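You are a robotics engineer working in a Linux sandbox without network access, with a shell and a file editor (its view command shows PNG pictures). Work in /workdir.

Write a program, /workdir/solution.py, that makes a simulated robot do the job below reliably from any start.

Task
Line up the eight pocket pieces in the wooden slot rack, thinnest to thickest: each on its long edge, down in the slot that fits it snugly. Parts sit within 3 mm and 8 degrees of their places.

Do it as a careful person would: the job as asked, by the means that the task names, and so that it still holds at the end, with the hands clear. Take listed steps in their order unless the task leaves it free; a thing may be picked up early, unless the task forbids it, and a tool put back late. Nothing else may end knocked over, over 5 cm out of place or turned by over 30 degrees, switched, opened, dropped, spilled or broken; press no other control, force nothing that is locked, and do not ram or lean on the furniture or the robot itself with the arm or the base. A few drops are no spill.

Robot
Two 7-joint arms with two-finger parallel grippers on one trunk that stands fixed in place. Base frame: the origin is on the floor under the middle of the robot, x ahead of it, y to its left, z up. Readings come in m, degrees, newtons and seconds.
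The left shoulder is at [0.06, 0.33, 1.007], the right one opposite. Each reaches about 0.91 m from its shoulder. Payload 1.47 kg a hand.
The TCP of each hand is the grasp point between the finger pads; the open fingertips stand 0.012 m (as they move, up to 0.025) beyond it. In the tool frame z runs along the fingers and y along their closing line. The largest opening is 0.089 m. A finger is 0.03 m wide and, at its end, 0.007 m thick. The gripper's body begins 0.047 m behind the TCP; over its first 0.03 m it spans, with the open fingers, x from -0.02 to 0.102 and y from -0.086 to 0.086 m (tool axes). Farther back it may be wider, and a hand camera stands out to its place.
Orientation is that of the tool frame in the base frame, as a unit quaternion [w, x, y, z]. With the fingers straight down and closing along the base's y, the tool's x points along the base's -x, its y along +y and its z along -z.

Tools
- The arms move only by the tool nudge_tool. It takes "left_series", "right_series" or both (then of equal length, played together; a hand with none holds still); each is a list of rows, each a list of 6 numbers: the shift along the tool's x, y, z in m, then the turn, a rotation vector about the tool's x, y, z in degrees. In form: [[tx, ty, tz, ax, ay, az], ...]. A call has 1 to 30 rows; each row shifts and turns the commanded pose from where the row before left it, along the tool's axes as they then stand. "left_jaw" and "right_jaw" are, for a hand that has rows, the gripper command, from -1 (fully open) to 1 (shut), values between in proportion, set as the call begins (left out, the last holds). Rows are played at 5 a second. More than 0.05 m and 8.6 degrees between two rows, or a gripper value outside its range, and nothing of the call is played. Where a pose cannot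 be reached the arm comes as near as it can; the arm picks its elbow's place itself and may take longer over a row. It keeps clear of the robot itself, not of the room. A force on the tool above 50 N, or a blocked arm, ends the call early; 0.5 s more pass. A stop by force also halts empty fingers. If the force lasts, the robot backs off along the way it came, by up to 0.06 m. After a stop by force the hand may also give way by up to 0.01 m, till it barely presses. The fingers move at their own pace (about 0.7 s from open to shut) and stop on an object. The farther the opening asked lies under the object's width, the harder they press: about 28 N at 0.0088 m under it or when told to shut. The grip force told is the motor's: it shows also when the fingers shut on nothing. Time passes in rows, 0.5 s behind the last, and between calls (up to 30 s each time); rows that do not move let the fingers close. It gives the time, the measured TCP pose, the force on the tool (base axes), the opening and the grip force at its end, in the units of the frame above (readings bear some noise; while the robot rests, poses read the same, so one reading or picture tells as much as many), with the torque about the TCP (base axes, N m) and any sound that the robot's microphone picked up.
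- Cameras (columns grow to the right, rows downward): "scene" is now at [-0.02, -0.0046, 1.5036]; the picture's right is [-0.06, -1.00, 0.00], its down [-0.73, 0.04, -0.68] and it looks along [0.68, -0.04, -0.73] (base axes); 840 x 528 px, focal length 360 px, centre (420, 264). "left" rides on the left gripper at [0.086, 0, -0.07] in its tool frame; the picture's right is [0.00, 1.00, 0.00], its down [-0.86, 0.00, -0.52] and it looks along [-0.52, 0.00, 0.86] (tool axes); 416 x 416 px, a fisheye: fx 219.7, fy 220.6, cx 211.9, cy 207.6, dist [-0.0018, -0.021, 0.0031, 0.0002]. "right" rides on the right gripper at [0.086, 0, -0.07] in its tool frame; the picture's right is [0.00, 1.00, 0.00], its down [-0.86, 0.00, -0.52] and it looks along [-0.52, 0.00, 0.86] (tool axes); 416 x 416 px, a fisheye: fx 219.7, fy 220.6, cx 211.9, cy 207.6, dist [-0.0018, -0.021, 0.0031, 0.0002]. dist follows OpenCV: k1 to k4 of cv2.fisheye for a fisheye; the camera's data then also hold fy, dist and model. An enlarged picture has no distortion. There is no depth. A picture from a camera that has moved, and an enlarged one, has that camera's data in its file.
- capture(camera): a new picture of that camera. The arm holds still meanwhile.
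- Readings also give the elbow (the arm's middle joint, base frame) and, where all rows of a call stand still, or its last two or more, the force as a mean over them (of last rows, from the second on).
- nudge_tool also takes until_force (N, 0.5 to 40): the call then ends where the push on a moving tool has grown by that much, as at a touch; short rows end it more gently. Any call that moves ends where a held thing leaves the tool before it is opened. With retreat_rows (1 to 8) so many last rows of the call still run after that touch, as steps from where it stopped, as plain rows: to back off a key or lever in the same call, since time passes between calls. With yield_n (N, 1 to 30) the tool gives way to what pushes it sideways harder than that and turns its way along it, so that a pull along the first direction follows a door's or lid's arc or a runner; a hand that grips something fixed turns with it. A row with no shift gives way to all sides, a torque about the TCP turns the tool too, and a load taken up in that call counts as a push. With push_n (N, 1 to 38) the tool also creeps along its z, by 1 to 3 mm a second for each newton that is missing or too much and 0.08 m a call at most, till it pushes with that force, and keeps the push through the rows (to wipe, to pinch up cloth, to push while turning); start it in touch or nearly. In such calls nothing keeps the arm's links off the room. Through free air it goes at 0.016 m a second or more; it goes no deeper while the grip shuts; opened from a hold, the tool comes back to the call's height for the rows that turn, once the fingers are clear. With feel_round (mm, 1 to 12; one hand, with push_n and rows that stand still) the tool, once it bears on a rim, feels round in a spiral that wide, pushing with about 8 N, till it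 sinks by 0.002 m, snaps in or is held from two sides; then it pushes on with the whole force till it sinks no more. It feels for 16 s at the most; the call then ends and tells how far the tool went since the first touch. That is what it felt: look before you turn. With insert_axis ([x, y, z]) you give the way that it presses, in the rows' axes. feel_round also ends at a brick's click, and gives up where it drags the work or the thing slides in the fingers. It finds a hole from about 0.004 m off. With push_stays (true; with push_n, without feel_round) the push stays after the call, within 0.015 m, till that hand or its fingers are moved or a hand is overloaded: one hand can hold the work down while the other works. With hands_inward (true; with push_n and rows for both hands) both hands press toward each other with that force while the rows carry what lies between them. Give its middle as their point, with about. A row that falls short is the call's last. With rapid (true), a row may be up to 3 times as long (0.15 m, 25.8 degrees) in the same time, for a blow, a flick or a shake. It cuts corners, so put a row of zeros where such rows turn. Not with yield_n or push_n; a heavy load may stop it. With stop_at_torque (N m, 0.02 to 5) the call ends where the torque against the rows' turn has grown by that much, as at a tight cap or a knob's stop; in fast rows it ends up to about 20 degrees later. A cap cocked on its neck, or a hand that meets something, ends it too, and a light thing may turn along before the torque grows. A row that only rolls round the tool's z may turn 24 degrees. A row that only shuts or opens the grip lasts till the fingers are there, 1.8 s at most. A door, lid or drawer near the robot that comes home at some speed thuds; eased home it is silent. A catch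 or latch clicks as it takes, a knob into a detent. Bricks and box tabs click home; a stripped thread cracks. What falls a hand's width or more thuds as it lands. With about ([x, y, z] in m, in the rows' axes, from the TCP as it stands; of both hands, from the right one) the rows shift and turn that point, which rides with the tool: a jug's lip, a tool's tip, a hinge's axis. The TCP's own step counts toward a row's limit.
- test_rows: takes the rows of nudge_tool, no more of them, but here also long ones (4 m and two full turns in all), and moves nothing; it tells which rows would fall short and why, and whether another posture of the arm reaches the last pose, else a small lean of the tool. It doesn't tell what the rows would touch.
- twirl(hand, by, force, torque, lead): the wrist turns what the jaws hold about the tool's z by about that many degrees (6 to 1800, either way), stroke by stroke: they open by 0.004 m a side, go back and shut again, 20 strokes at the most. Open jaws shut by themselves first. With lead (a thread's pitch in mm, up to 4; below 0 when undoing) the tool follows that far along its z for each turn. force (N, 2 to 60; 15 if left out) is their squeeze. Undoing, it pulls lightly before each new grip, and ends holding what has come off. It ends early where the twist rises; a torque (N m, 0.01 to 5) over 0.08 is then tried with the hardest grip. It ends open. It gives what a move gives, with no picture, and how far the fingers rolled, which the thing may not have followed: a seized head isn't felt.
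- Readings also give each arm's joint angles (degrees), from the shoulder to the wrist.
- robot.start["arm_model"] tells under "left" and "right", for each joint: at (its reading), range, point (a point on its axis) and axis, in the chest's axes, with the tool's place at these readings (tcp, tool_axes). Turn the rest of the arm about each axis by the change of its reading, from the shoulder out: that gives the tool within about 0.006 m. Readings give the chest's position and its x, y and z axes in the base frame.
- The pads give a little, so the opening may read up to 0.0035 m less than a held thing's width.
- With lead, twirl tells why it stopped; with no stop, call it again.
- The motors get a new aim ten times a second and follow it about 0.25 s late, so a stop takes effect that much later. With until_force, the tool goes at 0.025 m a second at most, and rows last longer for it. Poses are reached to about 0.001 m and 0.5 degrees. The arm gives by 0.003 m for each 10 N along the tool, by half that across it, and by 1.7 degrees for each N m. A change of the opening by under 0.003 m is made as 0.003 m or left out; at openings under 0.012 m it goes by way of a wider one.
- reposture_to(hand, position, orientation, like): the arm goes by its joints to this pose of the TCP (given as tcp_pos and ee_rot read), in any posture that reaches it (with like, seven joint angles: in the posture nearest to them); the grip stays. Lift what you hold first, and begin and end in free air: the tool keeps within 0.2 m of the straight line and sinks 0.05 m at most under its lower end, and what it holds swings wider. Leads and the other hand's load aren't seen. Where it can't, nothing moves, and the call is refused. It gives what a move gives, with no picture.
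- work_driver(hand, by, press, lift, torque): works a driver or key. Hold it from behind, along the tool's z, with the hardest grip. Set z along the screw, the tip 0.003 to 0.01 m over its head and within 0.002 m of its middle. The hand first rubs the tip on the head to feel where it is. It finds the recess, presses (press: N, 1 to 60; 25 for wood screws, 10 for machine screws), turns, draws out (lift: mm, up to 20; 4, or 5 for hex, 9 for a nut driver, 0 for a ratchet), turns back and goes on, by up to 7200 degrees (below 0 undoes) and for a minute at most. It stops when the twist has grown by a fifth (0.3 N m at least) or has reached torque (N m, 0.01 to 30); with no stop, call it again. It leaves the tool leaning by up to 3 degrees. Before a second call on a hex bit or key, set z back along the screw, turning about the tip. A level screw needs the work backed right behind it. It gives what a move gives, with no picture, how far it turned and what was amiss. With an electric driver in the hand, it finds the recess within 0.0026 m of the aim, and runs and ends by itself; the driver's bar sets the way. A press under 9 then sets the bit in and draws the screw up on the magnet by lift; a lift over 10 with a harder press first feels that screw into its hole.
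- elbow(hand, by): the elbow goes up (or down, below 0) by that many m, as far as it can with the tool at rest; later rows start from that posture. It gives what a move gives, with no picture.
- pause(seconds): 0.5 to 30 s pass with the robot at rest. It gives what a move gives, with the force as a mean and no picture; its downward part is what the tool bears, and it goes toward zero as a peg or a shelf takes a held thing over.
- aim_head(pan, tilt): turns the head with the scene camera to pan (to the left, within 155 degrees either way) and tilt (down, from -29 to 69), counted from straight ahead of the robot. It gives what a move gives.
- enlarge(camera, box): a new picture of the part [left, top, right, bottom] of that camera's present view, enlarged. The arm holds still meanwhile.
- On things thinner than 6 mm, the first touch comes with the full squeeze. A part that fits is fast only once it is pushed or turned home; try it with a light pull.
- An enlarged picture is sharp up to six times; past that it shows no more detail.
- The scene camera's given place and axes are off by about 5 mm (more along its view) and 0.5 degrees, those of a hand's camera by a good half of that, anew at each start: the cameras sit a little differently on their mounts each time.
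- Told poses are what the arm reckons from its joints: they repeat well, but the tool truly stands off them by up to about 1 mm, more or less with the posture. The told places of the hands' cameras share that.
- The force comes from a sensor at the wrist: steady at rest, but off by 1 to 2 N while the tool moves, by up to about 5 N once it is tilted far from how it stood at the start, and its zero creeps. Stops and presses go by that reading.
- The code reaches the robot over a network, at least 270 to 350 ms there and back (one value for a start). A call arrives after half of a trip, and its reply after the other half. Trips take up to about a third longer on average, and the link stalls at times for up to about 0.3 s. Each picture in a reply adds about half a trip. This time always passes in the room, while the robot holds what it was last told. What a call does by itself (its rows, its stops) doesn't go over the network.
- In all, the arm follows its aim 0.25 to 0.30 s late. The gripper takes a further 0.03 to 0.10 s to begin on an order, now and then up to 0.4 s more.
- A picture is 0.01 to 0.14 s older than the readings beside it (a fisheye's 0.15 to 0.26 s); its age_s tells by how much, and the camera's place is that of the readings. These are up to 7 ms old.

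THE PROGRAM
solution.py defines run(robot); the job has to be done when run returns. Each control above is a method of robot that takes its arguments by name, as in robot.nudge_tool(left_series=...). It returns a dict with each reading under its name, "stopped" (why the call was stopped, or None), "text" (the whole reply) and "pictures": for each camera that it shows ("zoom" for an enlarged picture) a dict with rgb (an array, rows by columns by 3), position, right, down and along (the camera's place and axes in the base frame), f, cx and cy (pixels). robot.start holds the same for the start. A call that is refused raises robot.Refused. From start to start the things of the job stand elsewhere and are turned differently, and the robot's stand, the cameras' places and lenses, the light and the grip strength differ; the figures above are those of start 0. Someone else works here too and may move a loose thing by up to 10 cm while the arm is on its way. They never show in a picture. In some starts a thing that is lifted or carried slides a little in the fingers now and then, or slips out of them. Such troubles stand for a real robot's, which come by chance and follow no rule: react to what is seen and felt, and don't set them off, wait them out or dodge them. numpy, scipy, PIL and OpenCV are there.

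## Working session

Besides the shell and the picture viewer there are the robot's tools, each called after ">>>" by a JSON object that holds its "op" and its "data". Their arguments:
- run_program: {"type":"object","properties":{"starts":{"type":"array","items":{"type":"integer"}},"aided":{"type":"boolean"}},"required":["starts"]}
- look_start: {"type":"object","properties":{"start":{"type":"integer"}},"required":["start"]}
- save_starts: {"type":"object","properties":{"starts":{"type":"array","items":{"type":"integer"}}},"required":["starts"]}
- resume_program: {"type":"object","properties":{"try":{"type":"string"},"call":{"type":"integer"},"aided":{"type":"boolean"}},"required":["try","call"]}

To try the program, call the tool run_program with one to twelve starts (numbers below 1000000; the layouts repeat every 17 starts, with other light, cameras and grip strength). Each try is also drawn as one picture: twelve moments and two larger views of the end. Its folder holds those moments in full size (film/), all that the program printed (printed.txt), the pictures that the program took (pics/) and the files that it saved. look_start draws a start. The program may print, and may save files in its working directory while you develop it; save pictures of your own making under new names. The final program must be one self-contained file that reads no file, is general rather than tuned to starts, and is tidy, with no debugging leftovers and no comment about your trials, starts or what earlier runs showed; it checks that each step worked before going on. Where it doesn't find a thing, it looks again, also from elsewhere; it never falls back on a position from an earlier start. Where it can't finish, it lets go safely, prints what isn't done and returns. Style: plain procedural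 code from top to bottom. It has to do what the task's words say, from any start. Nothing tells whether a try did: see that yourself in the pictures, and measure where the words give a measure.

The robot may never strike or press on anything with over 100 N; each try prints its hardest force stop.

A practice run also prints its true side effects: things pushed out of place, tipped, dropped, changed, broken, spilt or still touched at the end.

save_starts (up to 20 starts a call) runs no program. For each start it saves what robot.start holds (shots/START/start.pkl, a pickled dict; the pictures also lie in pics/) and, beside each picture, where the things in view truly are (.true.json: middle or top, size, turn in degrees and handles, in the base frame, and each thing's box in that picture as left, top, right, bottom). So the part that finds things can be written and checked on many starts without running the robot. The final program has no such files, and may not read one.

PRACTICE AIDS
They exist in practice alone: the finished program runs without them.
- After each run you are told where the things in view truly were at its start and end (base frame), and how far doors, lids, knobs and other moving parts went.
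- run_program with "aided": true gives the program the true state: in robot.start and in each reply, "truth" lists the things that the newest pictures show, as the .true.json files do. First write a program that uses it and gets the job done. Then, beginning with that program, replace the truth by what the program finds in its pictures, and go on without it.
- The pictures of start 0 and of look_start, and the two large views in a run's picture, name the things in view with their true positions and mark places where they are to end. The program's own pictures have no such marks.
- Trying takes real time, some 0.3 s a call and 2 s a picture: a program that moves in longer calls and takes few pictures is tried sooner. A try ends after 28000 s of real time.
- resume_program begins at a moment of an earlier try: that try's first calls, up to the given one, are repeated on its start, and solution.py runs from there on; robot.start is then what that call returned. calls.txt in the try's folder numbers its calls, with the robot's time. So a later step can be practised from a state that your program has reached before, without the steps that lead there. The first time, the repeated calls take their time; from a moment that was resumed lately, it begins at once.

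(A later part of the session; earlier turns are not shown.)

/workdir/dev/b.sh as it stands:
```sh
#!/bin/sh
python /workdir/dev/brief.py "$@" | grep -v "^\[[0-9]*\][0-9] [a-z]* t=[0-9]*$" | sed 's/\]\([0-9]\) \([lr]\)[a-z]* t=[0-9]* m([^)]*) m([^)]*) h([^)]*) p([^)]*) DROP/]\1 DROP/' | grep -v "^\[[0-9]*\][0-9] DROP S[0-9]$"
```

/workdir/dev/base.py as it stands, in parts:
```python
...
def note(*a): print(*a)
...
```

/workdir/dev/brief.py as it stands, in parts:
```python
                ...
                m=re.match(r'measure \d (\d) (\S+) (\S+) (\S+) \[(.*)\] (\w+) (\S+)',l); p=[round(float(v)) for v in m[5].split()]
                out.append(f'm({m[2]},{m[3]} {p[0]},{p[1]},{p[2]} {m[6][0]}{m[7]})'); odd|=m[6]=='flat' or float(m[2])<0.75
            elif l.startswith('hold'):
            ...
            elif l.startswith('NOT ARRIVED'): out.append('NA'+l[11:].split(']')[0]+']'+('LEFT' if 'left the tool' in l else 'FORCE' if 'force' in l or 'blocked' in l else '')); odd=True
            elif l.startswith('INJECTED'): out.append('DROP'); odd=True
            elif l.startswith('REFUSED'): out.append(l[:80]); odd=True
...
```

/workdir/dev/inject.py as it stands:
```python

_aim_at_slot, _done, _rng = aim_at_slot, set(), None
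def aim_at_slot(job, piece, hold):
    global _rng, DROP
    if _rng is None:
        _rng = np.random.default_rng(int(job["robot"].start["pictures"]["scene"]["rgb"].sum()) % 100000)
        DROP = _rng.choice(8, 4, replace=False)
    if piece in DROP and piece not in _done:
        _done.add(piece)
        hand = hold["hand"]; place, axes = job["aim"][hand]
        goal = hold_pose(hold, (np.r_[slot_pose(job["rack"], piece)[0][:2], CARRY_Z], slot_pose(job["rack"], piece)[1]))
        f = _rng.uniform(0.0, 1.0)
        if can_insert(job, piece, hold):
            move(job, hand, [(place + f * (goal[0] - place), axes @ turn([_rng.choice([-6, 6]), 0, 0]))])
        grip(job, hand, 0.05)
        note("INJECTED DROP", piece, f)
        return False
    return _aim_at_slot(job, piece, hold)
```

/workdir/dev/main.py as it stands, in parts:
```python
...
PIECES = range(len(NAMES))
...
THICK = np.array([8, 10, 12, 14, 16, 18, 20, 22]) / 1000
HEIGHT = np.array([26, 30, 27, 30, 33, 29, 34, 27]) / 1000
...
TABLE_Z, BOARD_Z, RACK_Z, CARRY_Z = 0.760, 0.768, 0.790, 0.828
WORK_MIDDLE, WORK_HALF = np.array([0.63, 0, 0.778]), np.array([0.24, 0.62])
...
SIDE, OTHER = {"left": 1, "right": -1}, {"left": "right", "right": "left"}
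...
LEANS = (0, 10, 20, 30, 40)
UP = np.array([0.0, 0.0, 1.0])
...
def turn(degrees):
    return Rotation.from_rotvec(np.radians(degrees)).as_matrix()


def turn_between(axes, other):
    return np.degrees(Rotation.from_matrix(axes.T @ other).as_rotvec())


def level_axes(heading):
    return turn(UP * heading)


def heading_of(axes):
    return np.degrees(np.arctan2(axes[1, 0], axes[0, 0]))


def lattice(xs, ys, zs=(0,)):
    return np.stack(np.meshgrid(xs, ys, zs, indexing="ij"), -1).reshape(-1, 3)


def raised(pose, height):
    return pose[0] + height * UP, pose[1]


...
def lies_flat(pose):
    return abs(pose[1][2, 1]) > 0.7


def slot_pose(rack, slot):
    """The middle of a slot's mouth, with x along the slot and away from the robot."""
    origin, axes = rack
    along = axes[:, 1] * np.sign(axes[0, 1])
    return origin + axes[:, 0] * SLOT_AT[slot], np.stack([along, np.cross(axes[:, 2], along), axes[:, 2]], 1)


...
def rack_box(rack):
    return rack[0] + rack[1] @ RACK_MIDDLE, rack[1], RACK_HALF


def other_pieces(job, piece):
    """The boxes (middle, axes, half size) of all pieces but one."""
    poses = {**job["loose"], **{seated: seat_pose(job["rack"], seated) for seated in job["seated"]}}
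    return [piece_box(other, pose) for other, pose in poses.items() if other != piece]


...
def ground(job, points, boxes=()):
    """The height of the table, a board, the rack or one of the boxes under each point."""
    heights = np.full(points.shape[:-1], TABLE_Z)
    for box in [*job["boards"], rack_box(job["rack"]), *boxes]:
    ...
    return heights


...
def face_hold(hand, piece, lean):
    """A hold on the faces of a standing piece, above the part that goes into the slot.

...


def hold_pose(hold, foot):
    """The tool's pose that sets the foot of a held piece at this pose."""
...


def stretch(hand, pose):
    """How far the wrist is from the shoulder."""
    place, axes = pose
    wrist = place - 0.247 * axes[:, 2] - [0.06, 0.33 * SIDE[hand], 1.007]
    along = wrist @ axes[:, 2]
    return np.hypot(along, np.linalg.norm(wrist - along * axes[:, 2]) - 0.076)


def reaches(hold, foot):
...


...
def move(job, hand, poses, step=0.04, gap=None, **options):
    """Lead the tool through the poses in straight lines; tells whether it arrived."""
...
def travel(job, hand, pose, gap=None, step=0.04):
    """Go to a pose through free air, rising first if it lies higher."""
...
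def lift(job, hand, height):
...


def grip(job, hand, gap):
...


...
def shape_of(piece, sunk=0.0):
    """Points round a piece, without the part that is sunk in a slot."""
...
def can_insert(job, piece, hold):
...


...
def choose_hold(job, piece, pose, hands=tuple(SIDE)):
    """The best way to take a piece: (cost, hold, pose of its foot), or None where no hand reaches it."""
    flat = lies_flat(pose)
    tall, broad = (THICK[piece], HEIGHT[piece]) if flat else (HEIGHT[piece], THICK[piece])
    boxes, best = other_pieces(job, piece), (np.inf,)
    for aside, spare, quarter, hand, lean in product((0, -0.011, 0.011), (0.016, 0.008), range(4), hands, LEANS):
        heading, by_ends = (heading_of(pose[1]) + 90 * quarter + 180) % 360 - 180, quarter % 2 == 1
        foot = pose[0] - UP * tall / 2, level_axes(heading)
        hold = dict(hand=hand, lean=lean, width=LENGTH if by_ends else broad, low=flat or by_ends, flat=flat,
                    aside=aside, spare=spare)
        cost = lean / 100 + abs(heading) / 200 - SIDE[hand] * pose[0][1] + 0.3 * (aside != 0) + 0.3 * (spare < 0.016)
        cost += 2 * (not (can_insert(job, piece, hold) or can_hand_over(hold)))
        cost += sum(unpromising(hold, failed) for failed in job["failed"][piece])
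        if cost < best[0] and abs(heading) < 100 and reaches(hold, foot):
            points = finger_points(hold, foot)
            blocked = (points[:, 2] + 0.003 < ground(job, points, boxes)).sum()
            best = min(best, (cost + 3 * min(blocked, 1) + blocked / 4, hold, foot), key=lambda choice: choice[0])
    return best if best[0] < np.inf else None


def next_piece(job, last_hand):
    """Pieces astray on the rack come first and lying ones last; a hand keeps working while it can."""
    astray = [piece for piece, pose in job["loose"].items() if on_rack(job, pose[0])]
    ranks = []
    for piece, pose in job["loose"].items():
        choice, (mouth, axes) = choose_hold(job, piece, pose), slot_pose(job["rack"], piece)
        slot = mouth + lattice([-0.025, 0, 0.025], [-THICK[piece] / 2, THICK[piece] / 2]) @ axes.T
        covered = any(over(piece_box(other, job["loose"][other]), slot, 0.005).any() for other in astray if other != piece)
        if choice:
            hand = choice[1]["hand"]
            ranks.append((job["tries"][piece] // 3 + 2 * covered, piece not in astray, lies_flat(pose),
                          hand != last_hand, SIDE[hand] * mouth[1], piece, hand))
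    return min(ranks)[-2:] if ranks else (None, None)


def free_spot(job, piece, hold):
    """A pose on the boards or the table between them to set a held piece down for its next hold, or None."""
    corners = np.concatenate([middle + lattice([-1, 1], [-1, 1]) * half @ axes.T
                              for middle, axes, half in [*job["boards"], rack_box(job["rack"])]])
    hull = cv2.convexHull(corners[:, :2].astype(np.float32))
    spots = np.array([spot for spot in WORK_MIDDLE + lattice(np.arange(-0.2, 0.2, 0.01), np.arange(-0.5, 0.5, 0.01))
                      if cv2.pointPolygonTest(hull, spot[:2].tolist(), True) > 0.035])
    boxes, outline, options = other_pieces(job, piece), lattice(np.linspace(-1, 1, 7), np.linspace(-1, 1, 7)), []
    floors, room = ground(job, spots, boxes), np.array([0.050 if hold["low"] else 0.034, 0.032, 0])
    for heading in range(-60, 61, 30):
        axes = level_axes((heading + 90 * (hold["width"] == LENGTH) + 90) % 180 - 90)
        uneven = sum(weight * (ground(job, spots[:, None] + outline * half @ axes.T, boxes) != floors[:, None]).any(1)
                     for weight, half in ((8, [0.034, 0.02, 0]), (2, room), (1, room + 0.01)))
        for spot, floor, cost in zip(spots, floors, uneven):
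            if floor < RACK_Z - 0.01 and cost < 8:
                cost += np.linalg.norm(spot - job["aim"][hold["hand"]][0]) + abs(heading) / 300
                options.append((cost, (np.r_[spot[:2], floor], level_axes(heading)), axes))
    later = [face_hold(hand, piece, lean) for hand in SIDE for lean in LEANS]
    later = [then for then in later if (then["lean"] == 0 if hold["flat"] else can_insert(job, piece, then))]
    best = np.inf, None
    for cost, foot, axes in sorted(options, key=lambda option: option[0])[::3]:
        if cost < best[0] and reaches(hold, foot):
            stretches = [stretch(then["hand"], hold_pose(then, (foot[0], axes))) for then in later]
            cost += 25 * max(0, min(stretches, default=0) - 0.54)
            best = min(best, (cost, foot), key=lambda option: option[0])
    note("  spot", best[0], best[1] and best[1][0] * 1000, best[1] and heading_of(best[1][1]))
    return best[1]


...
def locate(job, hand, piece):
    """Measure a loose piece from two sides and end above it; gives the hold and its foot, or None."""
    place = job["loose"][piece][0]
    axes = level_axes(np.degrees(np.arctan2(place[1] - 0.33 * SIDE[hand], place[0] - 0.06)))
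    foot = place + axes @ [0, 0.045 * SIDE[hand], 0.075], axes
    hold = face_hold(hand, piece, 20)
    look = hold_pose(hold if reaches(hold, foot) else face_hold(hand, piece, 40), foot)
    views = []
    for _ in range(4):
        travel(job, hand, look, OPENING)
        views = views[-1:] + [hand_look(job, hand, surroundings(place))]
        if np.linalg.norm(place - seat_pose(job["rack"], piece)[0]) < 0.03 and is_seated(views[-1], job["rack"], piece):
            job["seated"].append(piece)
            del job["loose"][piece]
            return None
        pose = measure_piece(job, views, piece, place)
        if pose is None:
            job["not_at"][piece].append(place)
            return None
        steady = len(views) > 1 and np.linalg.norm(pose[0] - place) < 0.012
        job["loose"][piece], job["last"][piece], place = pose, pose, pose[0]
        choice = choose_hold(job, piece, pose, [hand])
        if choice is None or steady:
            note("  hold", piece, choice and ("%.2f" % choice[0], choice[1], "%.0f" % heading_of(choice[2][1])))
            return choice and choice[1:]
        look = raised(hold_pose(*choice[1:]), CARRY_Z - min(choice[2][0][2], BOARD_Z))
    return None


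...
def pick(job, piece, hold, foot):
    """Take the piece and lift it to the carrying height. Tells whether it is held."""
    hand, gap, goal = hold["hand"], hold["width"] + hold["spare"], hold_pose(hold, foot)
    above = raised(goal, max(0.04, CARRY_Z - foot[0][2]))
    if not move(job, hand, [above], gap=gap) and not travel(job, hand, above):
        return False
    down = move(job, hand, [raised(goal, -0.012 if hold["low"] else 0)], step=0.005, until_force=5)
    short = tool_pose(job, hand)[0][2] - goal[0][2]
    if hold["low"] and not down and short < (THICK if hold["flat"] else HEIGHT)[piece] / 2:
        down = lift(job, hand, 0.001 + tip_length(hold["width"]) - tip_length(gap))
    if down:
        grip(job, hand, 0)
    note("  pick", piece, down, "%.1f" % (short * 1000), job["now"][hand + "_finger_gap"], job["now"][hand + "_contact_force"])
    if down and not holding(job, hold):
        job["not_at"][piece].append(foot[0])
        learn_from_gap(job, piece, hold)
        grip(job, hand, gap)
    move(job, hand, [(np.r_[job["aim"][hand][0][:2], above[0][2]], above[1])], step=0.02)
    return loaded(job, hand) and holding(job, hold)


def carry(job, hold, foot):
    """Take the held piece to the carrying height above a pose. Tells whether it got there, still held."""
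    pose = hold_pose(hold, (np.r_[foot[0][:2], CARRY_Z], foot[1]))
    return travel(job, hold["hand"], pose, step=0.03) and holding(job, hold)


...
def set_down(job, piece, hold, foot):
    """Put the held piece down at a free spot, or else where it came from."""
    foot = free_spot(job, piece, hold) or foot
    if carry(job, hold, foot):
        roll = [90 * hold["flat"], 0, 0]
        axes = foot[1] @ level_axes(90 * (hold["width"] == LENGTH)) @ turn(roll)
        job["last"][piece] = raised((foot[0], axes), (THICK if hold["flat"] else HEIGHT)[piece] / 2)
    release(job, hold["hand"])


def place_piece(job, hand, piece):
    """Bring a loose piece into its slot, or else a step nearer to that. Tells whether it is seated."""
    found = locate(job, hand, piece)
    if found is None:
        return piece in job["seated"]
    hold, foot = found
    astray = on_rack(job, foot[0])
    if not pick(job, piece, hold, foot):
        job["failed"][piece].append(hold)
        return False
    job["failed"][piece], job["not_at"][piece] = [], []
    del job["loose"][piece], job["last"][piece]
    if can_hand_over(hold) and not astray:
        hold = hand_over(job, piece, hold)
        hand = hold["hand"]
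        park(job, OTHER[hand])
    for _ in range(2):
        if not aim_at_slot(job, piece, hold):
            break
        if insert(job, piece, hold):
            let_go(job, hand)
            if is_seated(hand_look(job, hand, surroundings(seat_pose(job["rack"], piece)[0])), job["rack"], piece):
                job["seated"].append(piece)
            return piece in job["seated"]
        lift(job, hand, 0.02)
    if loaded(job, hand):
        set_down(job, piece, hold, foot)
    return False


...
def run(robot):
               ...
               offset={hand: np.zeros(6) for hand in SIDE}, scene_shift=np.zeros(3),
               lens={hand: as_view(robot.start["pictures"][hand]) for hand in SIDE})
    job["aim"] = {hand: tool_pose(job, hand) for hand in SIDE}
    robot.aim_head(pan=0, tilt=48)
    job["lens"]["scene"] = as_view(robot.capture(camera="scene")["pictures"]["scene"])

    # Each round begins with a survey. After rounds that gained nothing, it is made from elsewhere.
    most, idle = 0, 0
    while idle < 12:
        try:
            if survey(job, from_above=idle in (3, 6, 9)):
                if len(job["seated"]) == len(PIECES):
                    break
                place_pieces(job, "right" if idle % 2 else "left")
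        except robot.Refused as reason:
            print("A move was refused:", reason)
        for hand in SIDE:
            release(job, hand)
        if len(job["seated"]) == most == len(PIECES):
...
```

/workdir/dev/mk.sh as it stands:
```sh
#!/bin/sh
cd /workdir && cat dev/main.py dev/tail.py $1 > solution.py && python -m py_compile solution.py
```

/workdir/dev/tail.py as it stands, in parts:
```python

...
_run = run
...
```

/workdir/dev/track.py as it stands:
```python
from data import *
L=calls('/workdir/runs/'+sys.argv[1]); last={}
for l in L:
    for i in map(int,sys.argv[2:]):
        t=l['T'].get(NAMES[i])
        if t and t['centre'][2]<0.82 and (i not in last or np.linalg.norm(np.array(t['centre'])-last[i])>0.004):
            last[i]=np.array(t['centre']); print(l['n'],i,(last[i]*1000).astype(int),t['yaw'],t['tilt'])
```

```bash
cd /workdir/dev; python - <<'E'
p='main.py'; s=open(p).read()
def rep(a,b,n=1):
    global s
    assert s.count(a)==n,(a,s.count(a)); s=s.replace(a,b)
rep('''    corners = np.concatenate([middle + lattice([-1, 1], [-1, 1]) * half @ axes.T
                              for middle, axes, half in [*job["boards"], rack_box(job["rack"])]])
    hull = cv2.convexHull(corners[:, :2].astype(np.float32))
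    spots = np.array([spot for spot in WORK_MIDDLE + lattice(np.arange(-0.2, 0.2, 0.01), np.arange(-0.5, 0.5, 0.01))
                      if cv2.pointPolygonTest(hull, spot[:2].tolist(), True) > 0.035])
''','''    spots = WORK_MIDDLE + lattice(np.arange(-0.2, 0.2, 0.01), np.arange(-0.5, 0.5, 0.01))
    spots = spots[inside_work_area(job, spots) > 0.035]
''')
rep('''def free_spot(job, piece, hold):''','''def inside_work_area(job, points):
    """How far each point lies within the area that the boards and the rack span."""
    corners = np.concatenate([middle + lattice([-1, 1], [-1, 1]) * half @ axes.T
                              for middle, axes, half in [*job["boards"], rack_box(job["rack"])]])
    hull = cv2.convexHull(np.float32(corners[:, :2]))
    return np.array([cv2.pointPolygonTest(hull, point[:2].tolist(), True) for point in points])


def way_clear(job, piece):
    """A short shift that takes a piece over free ground to where it is easier to grip."""
    place, axes = job["loose"][piece]
    outline, boxes = place + shape_of(piece) @ axes.T, other_pieces(job, piece)

    def cost(shift):
        path = outline + shift * np.linspace(0.25, 1, 4)[:, None, None]
        in_way = (ground(job, path, boxes) > outline[:, 2].min() + 0.004).mean()
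        outside = max(0, 0.03 - inside_work_area(job, [place + shift])[0])
        return (choose_hold(job, piece, (place + shift, axes)) or [9])[0] + 30 * in_way + 300 * outside

    return min((0.035 * level_axes(heading)[:, 0] for heading in range(0, 360, 20)), key=cost)


def free_spot(job, piece, hold):''')
rep('''def carry(job, hold, foot):''','''def drag_clear(job, hand, piece):
    """Press lightly with the shut fingers on a piece that cannot be gripped where it is, and drag it aside."""
    (place, axes), shift = job["loose"][piece], way_clear(job, piece)
    top = place + tallness(piece, lies_flat((place, axes))) / 2 * UP
    hold, foot = dict(face_hold(hand, piece, 0), width=0, low=True), (top, level_axes((heading_of(axes) + 90) % 180 - 90))
    if not reaches(hold, foot):
        hold, foot = dict(hold, lean=LEANS[-1]), (top, outward_axes(hand, place))
    touch = hold_pose(hold, foot)
    if travel(job, hand, raised(touch, 0.05), gap=0):
        if not move(job, hand, [raised(touch, -0.008)], step=0.005, until_force=4):
            pressed = raised(job["aim"][hand], -0.002)
            note("  DRAG", piece, shift * 1000, "%.1f" % ((pressed[0][2] - touch[0][2]) * 1000), job["now"][hand + "_contact_force"])
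            move(job, hand, [pressed, (pressed[0] + shift, pressed[1])], step=0.005, until_force=20)
            note("  dragged", job["now"][hand + "_contact_force"], job["now"]["stopped"])
            job["last"][piece] = place + shift, axes
        lift(job, hand, 0.06)


def carry(job, hold, foot):''')
rep('''def slot_pose(rack, slot):''','''def tallness(piece, flat):
    return THICK[piece] if flat else HEIGHT[piece]


def slot_pose(rack, slot):''')
rep('''def stretch(hand, pose):''','''def shoulder(hand):
    return np.array([0.06, 0.33 * SIDE[hand], 1.007])


def outward_axes(hand, place):
    """Level axes whose x points from the shoulder to a place."""
    x, y, _ = place - shoulder(hand)
    return level_axes(np.degrees(np.arctan2(y, x)))


def stretch(hand, pose):''')
rep('''- [0.06, 0.33 * SIDE[hand], 1.007]
    along''','''- shoulder(hand)
    along''')
rep('''    axes = level_axes(np.degrees(np.arctan2(place[1] - 0.33 * SIDE[hand], place[0] - 0.06)))
''','''    axes = outward_axes(hand, place)
''')
rep('''    tall, broad = (THICK[piece], HEIGHT[piece]) if flat else (HEIGHT[piece], THICK[piece])
''','''    tall, broad = tallness(piece, flat), tallness(piece, not flat)
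''')
rep('''    if hold["low"] and not down and short < (THICK if hold["flat"] else HEIGHT)[piece] / 2:
''','''    if not down and short < (tallness(piece, hold["flat"]) / 2 if hold["low"] else 0.004):
''')
rep('''(THICK if hold["flat"] else HEIGHT)[piece] / 2)''','''tallness(piece, hold["flat"]) / 2)''')
rep('''    if not pick(job, piece, hold, foot):
''','''    if len(job["failed"][piece]) >= (4 if astray else 2):
        job["failed"][piece] = []
        drag_clear(job, hand, piece)
        return False
    if not pick(job, piece, hold, foot):
''')
rep('''            ranks.append((job["tries"][piece] // 3 + 2 * covered, piece not in astray, lies_flat(pose),
                          hand != last_hand, SIDE[hand] * mouth[1], piece, hand))
''','''            ranks.append((job["tries"][piece] // 3 + 2 * covered, piece not in astray, choice[1]["flat"],
                          not can_insert(job, piece, choice[1]), hand != last_hand, SIDE[hand] * mouth[1], piece, hand))
''')
rep('''    """Pieces astray on the rack come first and lying ones last; a hand keeps working while it can."""''',
'''    """Pieces astray on the rack come first, those that need a second hold last. A hand keeps working while it can."""''')
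rep('''    while idle < 12:''','''    while idle < 18:''')
rep('''from_above=idle in (3, 6, 9)''','''from_above=idle % 4 == 3''')
open(p,'w').write(s)
E
python - <<'E'
s=open('/workdir/dev/brief.py').read()
s=s.replace("            elif l.startswith('INJECTED')","            elif l.startswith(('DRAG','dragged')): out.append(l[:70]); odd=True\n            elif l.startswith('INJECTED')")
s=s.replace("out.append(f'm({m[2]},{m[3]} {p[0]},{p[1]},{p[2]} {m[6][0]}{m[7]})'); odd|=m[6]=='flat' or float(m[2])<0.75","out.append(f'm({m[2]},{m[3]} {p[0]},{p[1]},{p[2]} {m[6][0]}{m[7]})'); odd|=m[6]=='flat' or float(m[2])<0.7")
open('/workdir/dev/brief.py','w').write(s)
E
cat > inject2.py <<'E'

_carry, _done, _rng = carry, {}, None
def carry(job, hold, foot):
    """drop the piece while moving, at a random point of the way"""
    global _rng, DROP
    if _rng is None:
        _rng = np.random.default_rng(int(job["robot"].start["pictures"]["scene"]["rgb"].sum()) % 100000)
        DROP = _rng.choice(8, 4, replace=False)
    piece = [p for p in PIECES if p not in job["loose"] and p not in job["seated"]]
    piece = piece[0] if len(piece) == 1 else None
    if piece in DROP and piece not in _done:
        _done[piece] = 1
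        hand = hold["hand"]; place, axes = job["aim"][hand]
        goal = hold_pose(hold, (np.r_[foot[0][:2], CARRY_Z], foot[1]))
        f = _rng.uniform(0.0, 1.0)
        at = lambda f: (place + f * (goal[0] - place), axes @ turn(f * turn_between(axes, goal[1])))
        move(job, hand, [at(f)], step=0.03)
        d = np.linalg.norm(goal[0] - place)
        move(job, hand, [at(min(1, f + 0.07 / max(d, 0.07)))], step=0.02, gap=hold["width"] + 0.02)
        note("INJECTED DROP", piece, f)
        return False
    return _carry(job, hold, foot)
E
./mk.sh dev/inject.py && echo ok
```

```text
ok
```

>>> {"op": "run_program", "data": {"starts": [15,29,4,5], "aided": true}}

```text
start 15: the program ran to its end; ended at 1261 s after 509 calls; force stops 0; side effects: lineup compass on the floor; picture: runs/020_start15/film.png
truly, at the start (base frame, m): slot rack middle [0.739, 0.041, 0.775], turned -86.0 degrees; bottle opener middle [0.638, -0.327, 0.781], turned -81.0 degrees; key finder middle [0.744, 0.402, 0.783], turned -86.0 degrees; keyring light middle [0.726, -0.236, 0.781], turned 83.0 degrees; pocket loupe middle [0.671, 0.297, 0.783], turned -70.0 degrees; pocket compass middle [0.655, 0.386, 0.784], turned 104.0 degrees; pill case middle [0.728, -0.326, 0.782], turned -98.0 degrees; pocket tape measure middle [0.636, -0.237, 0.785], turned -86.0 degrees; pocket level middle [0.76, 0.313, 0.781], turned -84.0 degrees
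truly, at the end (base frame, m): slot rack middle [0.739, 0.041, 0.775], turned -86.0 degrees; bottle opener middle [0.737, 0.182, 0.791], turned -86.0 degrees; key finder middle [0.739, 0.149, 0.793], turned -86.0 degrees; keyring light middle [0.741, 0.114, 0.791], turned 94.0 degrees; pocket loupe middle [0.744, 0.077, 0.793], turned 94.0 degrees; pocket compass middle [0.618, -0.11, 0.008], turned 172.0 degrees; pill case middle [0.751, -0.003, 0.792], turned -86.0 degrees; pocket tape measure middle [0.752, -0.045, 0.795], turned -86.0 degrees; pocket level middle [0.755, -0.09, 0.791], turned -86.0 degrees
truly, parts that move: carabiner gate turns from 0 (shut) to 32 (open) degrees: -0 at the start, -0 to -0 on the way, -0 at the end; lifting lever turns from 0 (shut) to 38 (open) degrees: -0 at the start, -0 to -0 on the way, -0 at the end; gauge plunger slides from 0 (shut) to 30 (open) mm: -0 at the start, -0 to -0 on the way, -0 at the end; tare key slides from 0 (shut) to 2 (open) mm: -0 at the start, -0 to -0 on the way, -0 at the end; scale power key slides from 0 (shut) to 2 (open) mm: -0 at the start, -0 to -0 on the way, -0 at the end; orange pen thumb slider slides from 0 (shut) to 8 (open) mm: 0 at the start, 0 to 0 on the way, 0 at the end; fob light button slides from 0 (shut) to 2 (open) mm: -0 at the start, -0 to -0 on the way, -0 at the end
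Not in its slot: pocket compass

start 29: the program ran to its end; ended at 778 s after 337 calls; force stops 0; side effects: none; picture: runs/020_start29/film.png
truly, at the start (base frame, m): slot rack middle [0.609, 0.01, 0.775], turned -86.0 degrees; bottle opener middle [0.548, -0.333, 0.781], turned -82.0 degrees; key finder middle [0.643, 0.377, 0.783], turned -99.0 degrees; keyring light middle [0.637, -0.242, 0.781], turned 82.0 degrees; pocket loupe middle [0.549, 0.292, 0.783], turned -83.0 degrees; pocket compass middle [0.553, 0.382, 0.784], turned 91.0 degrees; pill case middle [0.638, -0.332, 0.782], turned -99.0 degrees; pocket tape measure middle [0.547, -0.243, 0.785], turned -87.0 degrees; pocket level middle [0.639, 0.287, 0.781], turned -97.0 degrees; line-up parts board middle [0.596, 0.335, 0.764], turned -93.0 degrees; line-up parts board middle [0.593, -0.287, 0.764], turned -90.0 degrees
truly, at the end (base frame, m): 
truly, parts that move: carabiner gate turns from 0 (shut) to 32 (open) degrees: -0 at the start, -0 to -0 on the way, -0 at the end; lifting lever turns from 0 (shut) to 38 (open) degrees: -0 at the start, -0 to -0 on the way, -0 at the end; gauge plunger slides from 0 (shut) to 30 (open) mm: -0 at the start, -0 to -0 on the way, -0 at the end; tare key slides from 0 (shut) to 2 (open) mm: -0 at the start, -0 to -0 on the way, -0 at the end; scale power key slides from 0 (shut) to 2 (open) mm: -0 at the start, -0 to -0 on the way, -0 at the end; fob light button slides from 0 (shut) to 2 (open) mm: -0 at the start, -0 to -0 on the way, -0 at the end; orange pen thumb slider slides from 0 (shut) to 8 (open) mm: 0 at the start, 0 to 0 on the way, 0 at the end; caliper slider slides from 0 (shut) to 150 (open) mm: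 -0 at the start, -0 to -0 on the way, -0 at the end
All eight pieces stand in their slots.

start 4: the program ran to its end; ended at 557 s after 246 calls; force stops 0; side effects: none; picture: runs/020_start4/film.png
truly, at the start (base frame, m): slot rack middle [0.661, 0.037, 0.775], turned -93.0 degrees; bottle opener middle [0.565, -0.295, 0.781], turned -82.0 degrees; key finder middle [0.654, 0.394, 0.783], turned -99.0 degrees; keyring light middle [0.655, -0.205, 0.781], turned 82.0 degrees; pocket loupe middle [0.559, 0.309, 0.783], turned -83.0 degrees; pocket compass middle [0.564, 0.399, 0.784], turned 91.0 degrees; pill case middle [0.655, -0.295, 0.782], turned -99.0 degrees; pocket tape measure middle [0.565, -0.205, 0.785], turned -87.0 degrees; pocket level middle [0.649, 0.304, 0.781], turned -97.0 degrees; line-up parts board middle [0.61, -0.25, 0.764], turned -90.0 degrees; line-up parts board middle [0.606, 0.352, 0.764], turned -93.0 degrees
truly, at the end (base frame, m): slot rack middle [0.661, 0.037, 0.775], turned -93.0 degrees; bottle opener middle [0.675, 0.177, 0.791], turned -93.0 degrees; key finder middle [0.675, 0.143, 0.793], turned -93.0 degrees; keyring light middle [0.671, 0.108, 0.791], turned 87.0 degrees; pocket loupe middle [0.671, 0.072, 0.793], turned -92.0 degrees; pocket compass middle [0.669, 0.033, 0.794], turned 87.0 degrees; pill case middle [0.667, -0.009, 0.792], turned -93.0 degrees; pocket tape measure middle [0.665, -0.051, 0.795], turned -93.0 degrees; pocket level middle [0.663, -0.096, 0.791], turned -93.0 degrees; line-up parts board middle [0.606, 0.352, 0.764], turned -93.0 degrees
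truly, parts that move: carabiner gate turns from 0 (shut) to 32 (open) degrees: -0 at the start, -0 to -0 on the way, -0 at the end; lifting lever turns from 0 (shut) to 38 (open) degrees: -0 at the start, -0 to -0 on the way, -0 at the end; gauge plunger slides from 0 (shut) to 30 (open) mm: -0 at the start, -0 to -0 on the way, -0 at the end; tare key slides from 0 (shut) to 2 (open) mm: -0 at the start, -0 to -0 on the way, -0 at the end; scale power key slides from 0 (shut) to 2 (open) mm: -0 at the start, -0 to -0 on the way, -0 at the end; orange pen thumb slider slides from 0 (shut) to 8 (open) mm: 0 at the start, 0 to 0 on the way, 0 at the end; white pen thumb slider slides from 0 (shut) to 8 (open) mm: 0 at the start, 0 to 0 on the way, 0 at the end; fob light button slides from 0 (shut) to 2 (open) mm: -0 at the start, -0 to -0 on the way, -0 at the end
All eight pieces stand in their slots.

start 5: the program ran to its end; ended at 526 s after 235 calls; force stops 0; side effects: none; picture: runs/020_start5/film.png
truly, at the start (base frame, m): slot rack middle [0.697, 0.026, 0.778], turned -96.0 degrees; bottle opener middle [0.64, -0.289, 0.781], turned -82.0 degrees; key finder middle [0.762, 0.427, 0.783], turned -95.0 degrees; keyring light middle [0.729, -0.198, 0.781], turned 82.0 degrees; pocket loupe middle [0.673, 0.336, 0.783], turned -79.0 degrees; pocket compass middle [0.672, 0.426, 0.784], turned 95.0 degrees; pill case middle [0.73, -0.288, 0.782], turned -99.0 degrees; pocket tape measure middle [0.639, -0.199, 0.785], turned -87.0 degrees; pocket level middle [0.763, 0.337, 0.781], turned -93.0 degrees
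truly, at the end (base frame, m): slot rack middle [0.697, 0.026, 0.778], turned -96.0 degrees; bottle opener middle [0.719, 0.164, 0.791], turned -96.0 degrees; key finder middle [0.716, 0.131, 0.794], turned -96.0 degrees; keyring light middle [0.713, 0.096, 0.793], turned 84.0 degrees; pocket loupe middle [0.709, 0.06, 0.795], turned -95.0 degrees; pocket compass middle [0.706, 0.021, 0.797], turned 84.0 degrees; pill case middle [0.7, -0.019, 0.796], turned -96.0 degrees; pocket tape measure middle [0.696, -0.062, 0.799], turned -96.0 degrees; pocket level middle [0.692, -0.107, 0.797], turned -96.0 degrees
truly, parts that move: carabiner gate turns from 0 (shut) to 32 (open) degrees: -0 at the start, -0 to -0 on the way, -0 at the end; lifting lever turns from 0 (shut) to 38 (open) degrees: -0 at the start, -0 to -0 on the way, -0 at the end; tare key slides from 0 (shut) to 2 (open) mm: -0 at the start, -0 to -0 on the way, -0 at the end; scale power key slides from 0 (shut) to 2 (open) mm: -0 at the start, -0 to -0 on the way, -0 at the end; orange pen thumb slider slides from 0 (shut) to 8 (open) mm: 0 at the start, 0 to 0 on the way, 0 at the end; fob light button slides from 0 (shut) to 2 (open) mm: -0 at the start, -0 to -0 on the way, -0 at the end
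All eight pieces stand in their slots.
```

```bash
cd /workdir; dev/b.sh 020_start15 | cut -c1-280 | head -16; dev/b.sh 020_start29 020_start4 020_start5| cut -c1-280; tail -12 runs/020_start29/notes.txt | cut -c1-200; cd dev; python track.py 020_start15 4 | head -20
```

```text
== 020_start15
S1 shift [ 8.03 -3.4 0. ]
[19]7 left t=50 m(0.94,0.69 759,314,782 u6) m(0.98,0.91 759,316,782 u6) h(0.12 l40 w22 6) p(T -0.3 0.0) S1
[48]4 DROP thud ABOVE1
[70]4 left t=164 NA left [-0.95 -2.06 -4.53] m(0.67,0.00 758,65,807 u4) S1
[79]7 left t=192 m(0.51,0.00 785,291,782 u10) S1
[104]4 right t=263 m(0.72,-0.00 636,-331,784 u10) S1
[156]5 right t=378 m(0.95,0.61 729,-325,782 u172) m(0.98,0.84 728,-325,782 u171) h(0.02 l30 w18 -9) p(T 0.2 18.1) d[-0.06 -0.3 12.45] d[ 0.46 -0.14 12.35] F[ 1.3 -3.69 0.14] S2
[196]0 right t=478 m(0.91,0.78 638,-326,781 u9) m(0.97,0.75 638,-326,781 u8) h(1.72 l0 w8 8) p(T -0.4 8.1) spot 0.2 [ 620. -130. 760.] 0.0 S4
[228]3 left t=550 m(0.99,0.37 700,229,775 u14) m(1.00,0.20 701,230,775 u14) h(2.44 l0 w14 14 aside tight) p(T -0.7 14.1) spot 0.1 [690. 300. 768.] 0.0 S5
[260]1 left t=621 m(1.00,0.94 771,339,773 f20) m(1.00,0.93 770,338,773 f20) h(1.86 l10 w30 20) p(T -0.7 30.0) spot 0.2 [680. 340. 768.] 0.0 S6
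[278]1 left t=652 m(1.00,0.95 680,341,773 f-0) m(1.00,0.86 679,340,773 f-0) h(0.11 l0 w58 90) p(T -2.8 58.1) pass 0.0581 0.01 [0.2, spot 0.1 [640. -20. 760.] 0.0 S6
[304]4 right t=722 m(0.78,-0.00 747,-5,807 u4) S6
[311]4 right t=745 m(0.87,0.01 748,-47,776 u4) ABOVE6
[325]4 left t=784 m(0.73,-0.00 746,203,807 u4) S6
[348]4 right t=843 m(0.55,0.00 566,-192,776 u90) S7
== 020_start29
S1 shift [ 4.54 2.69 -0. ]
[19]7 left t=48 m(0.90,0.41 639,287,782 u173) m(0.99,0.61 639,287,782 u173) h(-0.05 l20 w22 -7) p(T 0.3 0.0) S1
[81]5 right t=172 m(0.82,0.30 626,-80,804 u4) m(0.84,0.63 624,-75,799 f4) h(0.36 l0 w58 -86) p(T -2.5 58.0) spot 0.1 [ 630. -250. 768.] 0.0 S2
[99]5 right t=220 m(0.80,0.69 626,-253,782 u90) m(0.97,0.99 625,-251,777 f90) h(-0.25 l0 w58 0) p(T -2.8 58.0) pass 0.058 0.0179 [0.2 spot 1.2 [620. 270. 768.] 0.0 S2
[125]7 DROP ABOVE2
[148]6 right t=352 m(1.00,0.48 548,-243,785 u3) m(0.98,0.38 548,-243,785 u3) h(-0.23 l0 w20 3) p(T -0.0 19.9) rack0.56 d[0.59 0.78 1.21]
[229]3 left t=524 m(0.75,0.08 543,369,775 f5) m(0.99,0.65 543,367,775 f3) h(0.07 l0 w58 -87) p(T -3.6 58.0) pass 0.058 0.014 [-0.4 spot 0.2 [ 620. -230. 768.] 0.0 S5
[271]1 left t=632 m(0.90,0.92 639,319,783 u167) m(1.00,0.92 637,316,773 f167) h(0.07 l0 w58 77) p(T -3.5 58.0) pass 0.058 0.0101 [-1. spot 0.2 [ 620. -230. 768.] 0.0 S6
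[315]5 left t=737 m(0.94,0.64 622,269,782 u-0) m(0.90,0.49 622,270,782 u1) h(-0.17 l10 w18 1) p(T 0.3 17.9) d[-0.12 -0.22 0.38] NA left [3.6 1.7 2.2] S8
== 020_start4
S1 shift [-4.76 -5.41 -0. ]
[94]0 left t=208 m(0.90,0.78 665,137,803 u13) m(0.92,0.68 664,136,803 u12) h(-0.07 l0 w8 12) p(T -1.0 8.1) d[0.98 0.19 0.04] S3
[196]1 left t=439 m(0.82,0.88 682,256,783 u170) m(0.90,0.86 679,254,773 f171) h(0.15 l0 w58 81) p(T -2.9 58.0) pass 0.058 0.0101 [0.4 spot 0.1 [560. -20. 760.] 0.0 S7
[224]1 left t=507 m(0.96,0.87 559,-20,775 u-1) m(0.92,0.81 558,-20,775 u-0) h(0.02 l0 w10 -0) p(T 0.2 10.1) d[-0. -0.21 0.16] S8
== 020_start5
S1 shift [-20.13 -2.97 0. ]
[192]0 right t=410 m(0.86,0.73 641,-288,781 u8) m(0.94,0.75 641,-288,781 u8) h(1.75 l0 w8 8) p(T 0.8 8.0) spot 1.0 [ 650. -210. 768.] -29.9 S7
[209]0 left t=453 m(0.87,0.75 649,-209,781 u150) m(0.99,0.89 649,-209,781 u150) h(0.76 l40 w8 -30) p(T -0.2 8.0) d[ 0.82 0.03 12.29] NA left [ 0.2 0.6 -1. ]LEFT S7
[228]0 left t=501 S8
[333]    NOT ARRIVED left [3.6 1.7 2.2] [-0.04 -0.25  0.45] None
[337] boards [(0.89, array([0.6 , 0.33]), -4), (0.92, array([ 0.59, -0.28]), 2)]
[337] find_rack 1.10 [618.  12.] 274
[337]   seated? 0 0.95 0.73 0.1 [0.84 0.11 0.  ] [ 6.01 -0.55  0.1 ]
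[337]   seated? 2 0.94 0.79 0.3 [ 1.07 -1.3   0.  ] [-2.48 -0.86 -0.63]
[337]   seated? 6 0.93 0.79 0.0 [-0.95  1.03  0.  ] [2.63 0.2  0.1 ]
[337]   seated? 7 0.97 0.82 0.2 [-0.74  1.21  0.  ] [ 4.55  0.37 -0.1 ]
[337]   seated? 4 0.95 0.27 0.1 [-0.05  0.36  0.  ] [ 0.54 -0.17  0.19]
[337]   seated? 3 0.99 0.19 0.4 [ 0.98 -1.05  0.  ] [-4.25 -0.9  -1.05]
[337]   seated? 1 0.94 0.83 0.2 [ 0.8  -0.53  0.  ] [ 3.   -0.54  0.59]
[337]   seated? 5 0.99 0.87 -0.0 [-0.34  0.71  0.  ] [3.64 0.33 0.04]
[337] SURVEY False seated [0, 2, 6, 7, 4, 3, 1, 5] {}
1 4 [655 386 784] 104.0 0
58 4 [509 368 564] 105.0 56
59 4 [ 618 -110    8] 172.0 90
```

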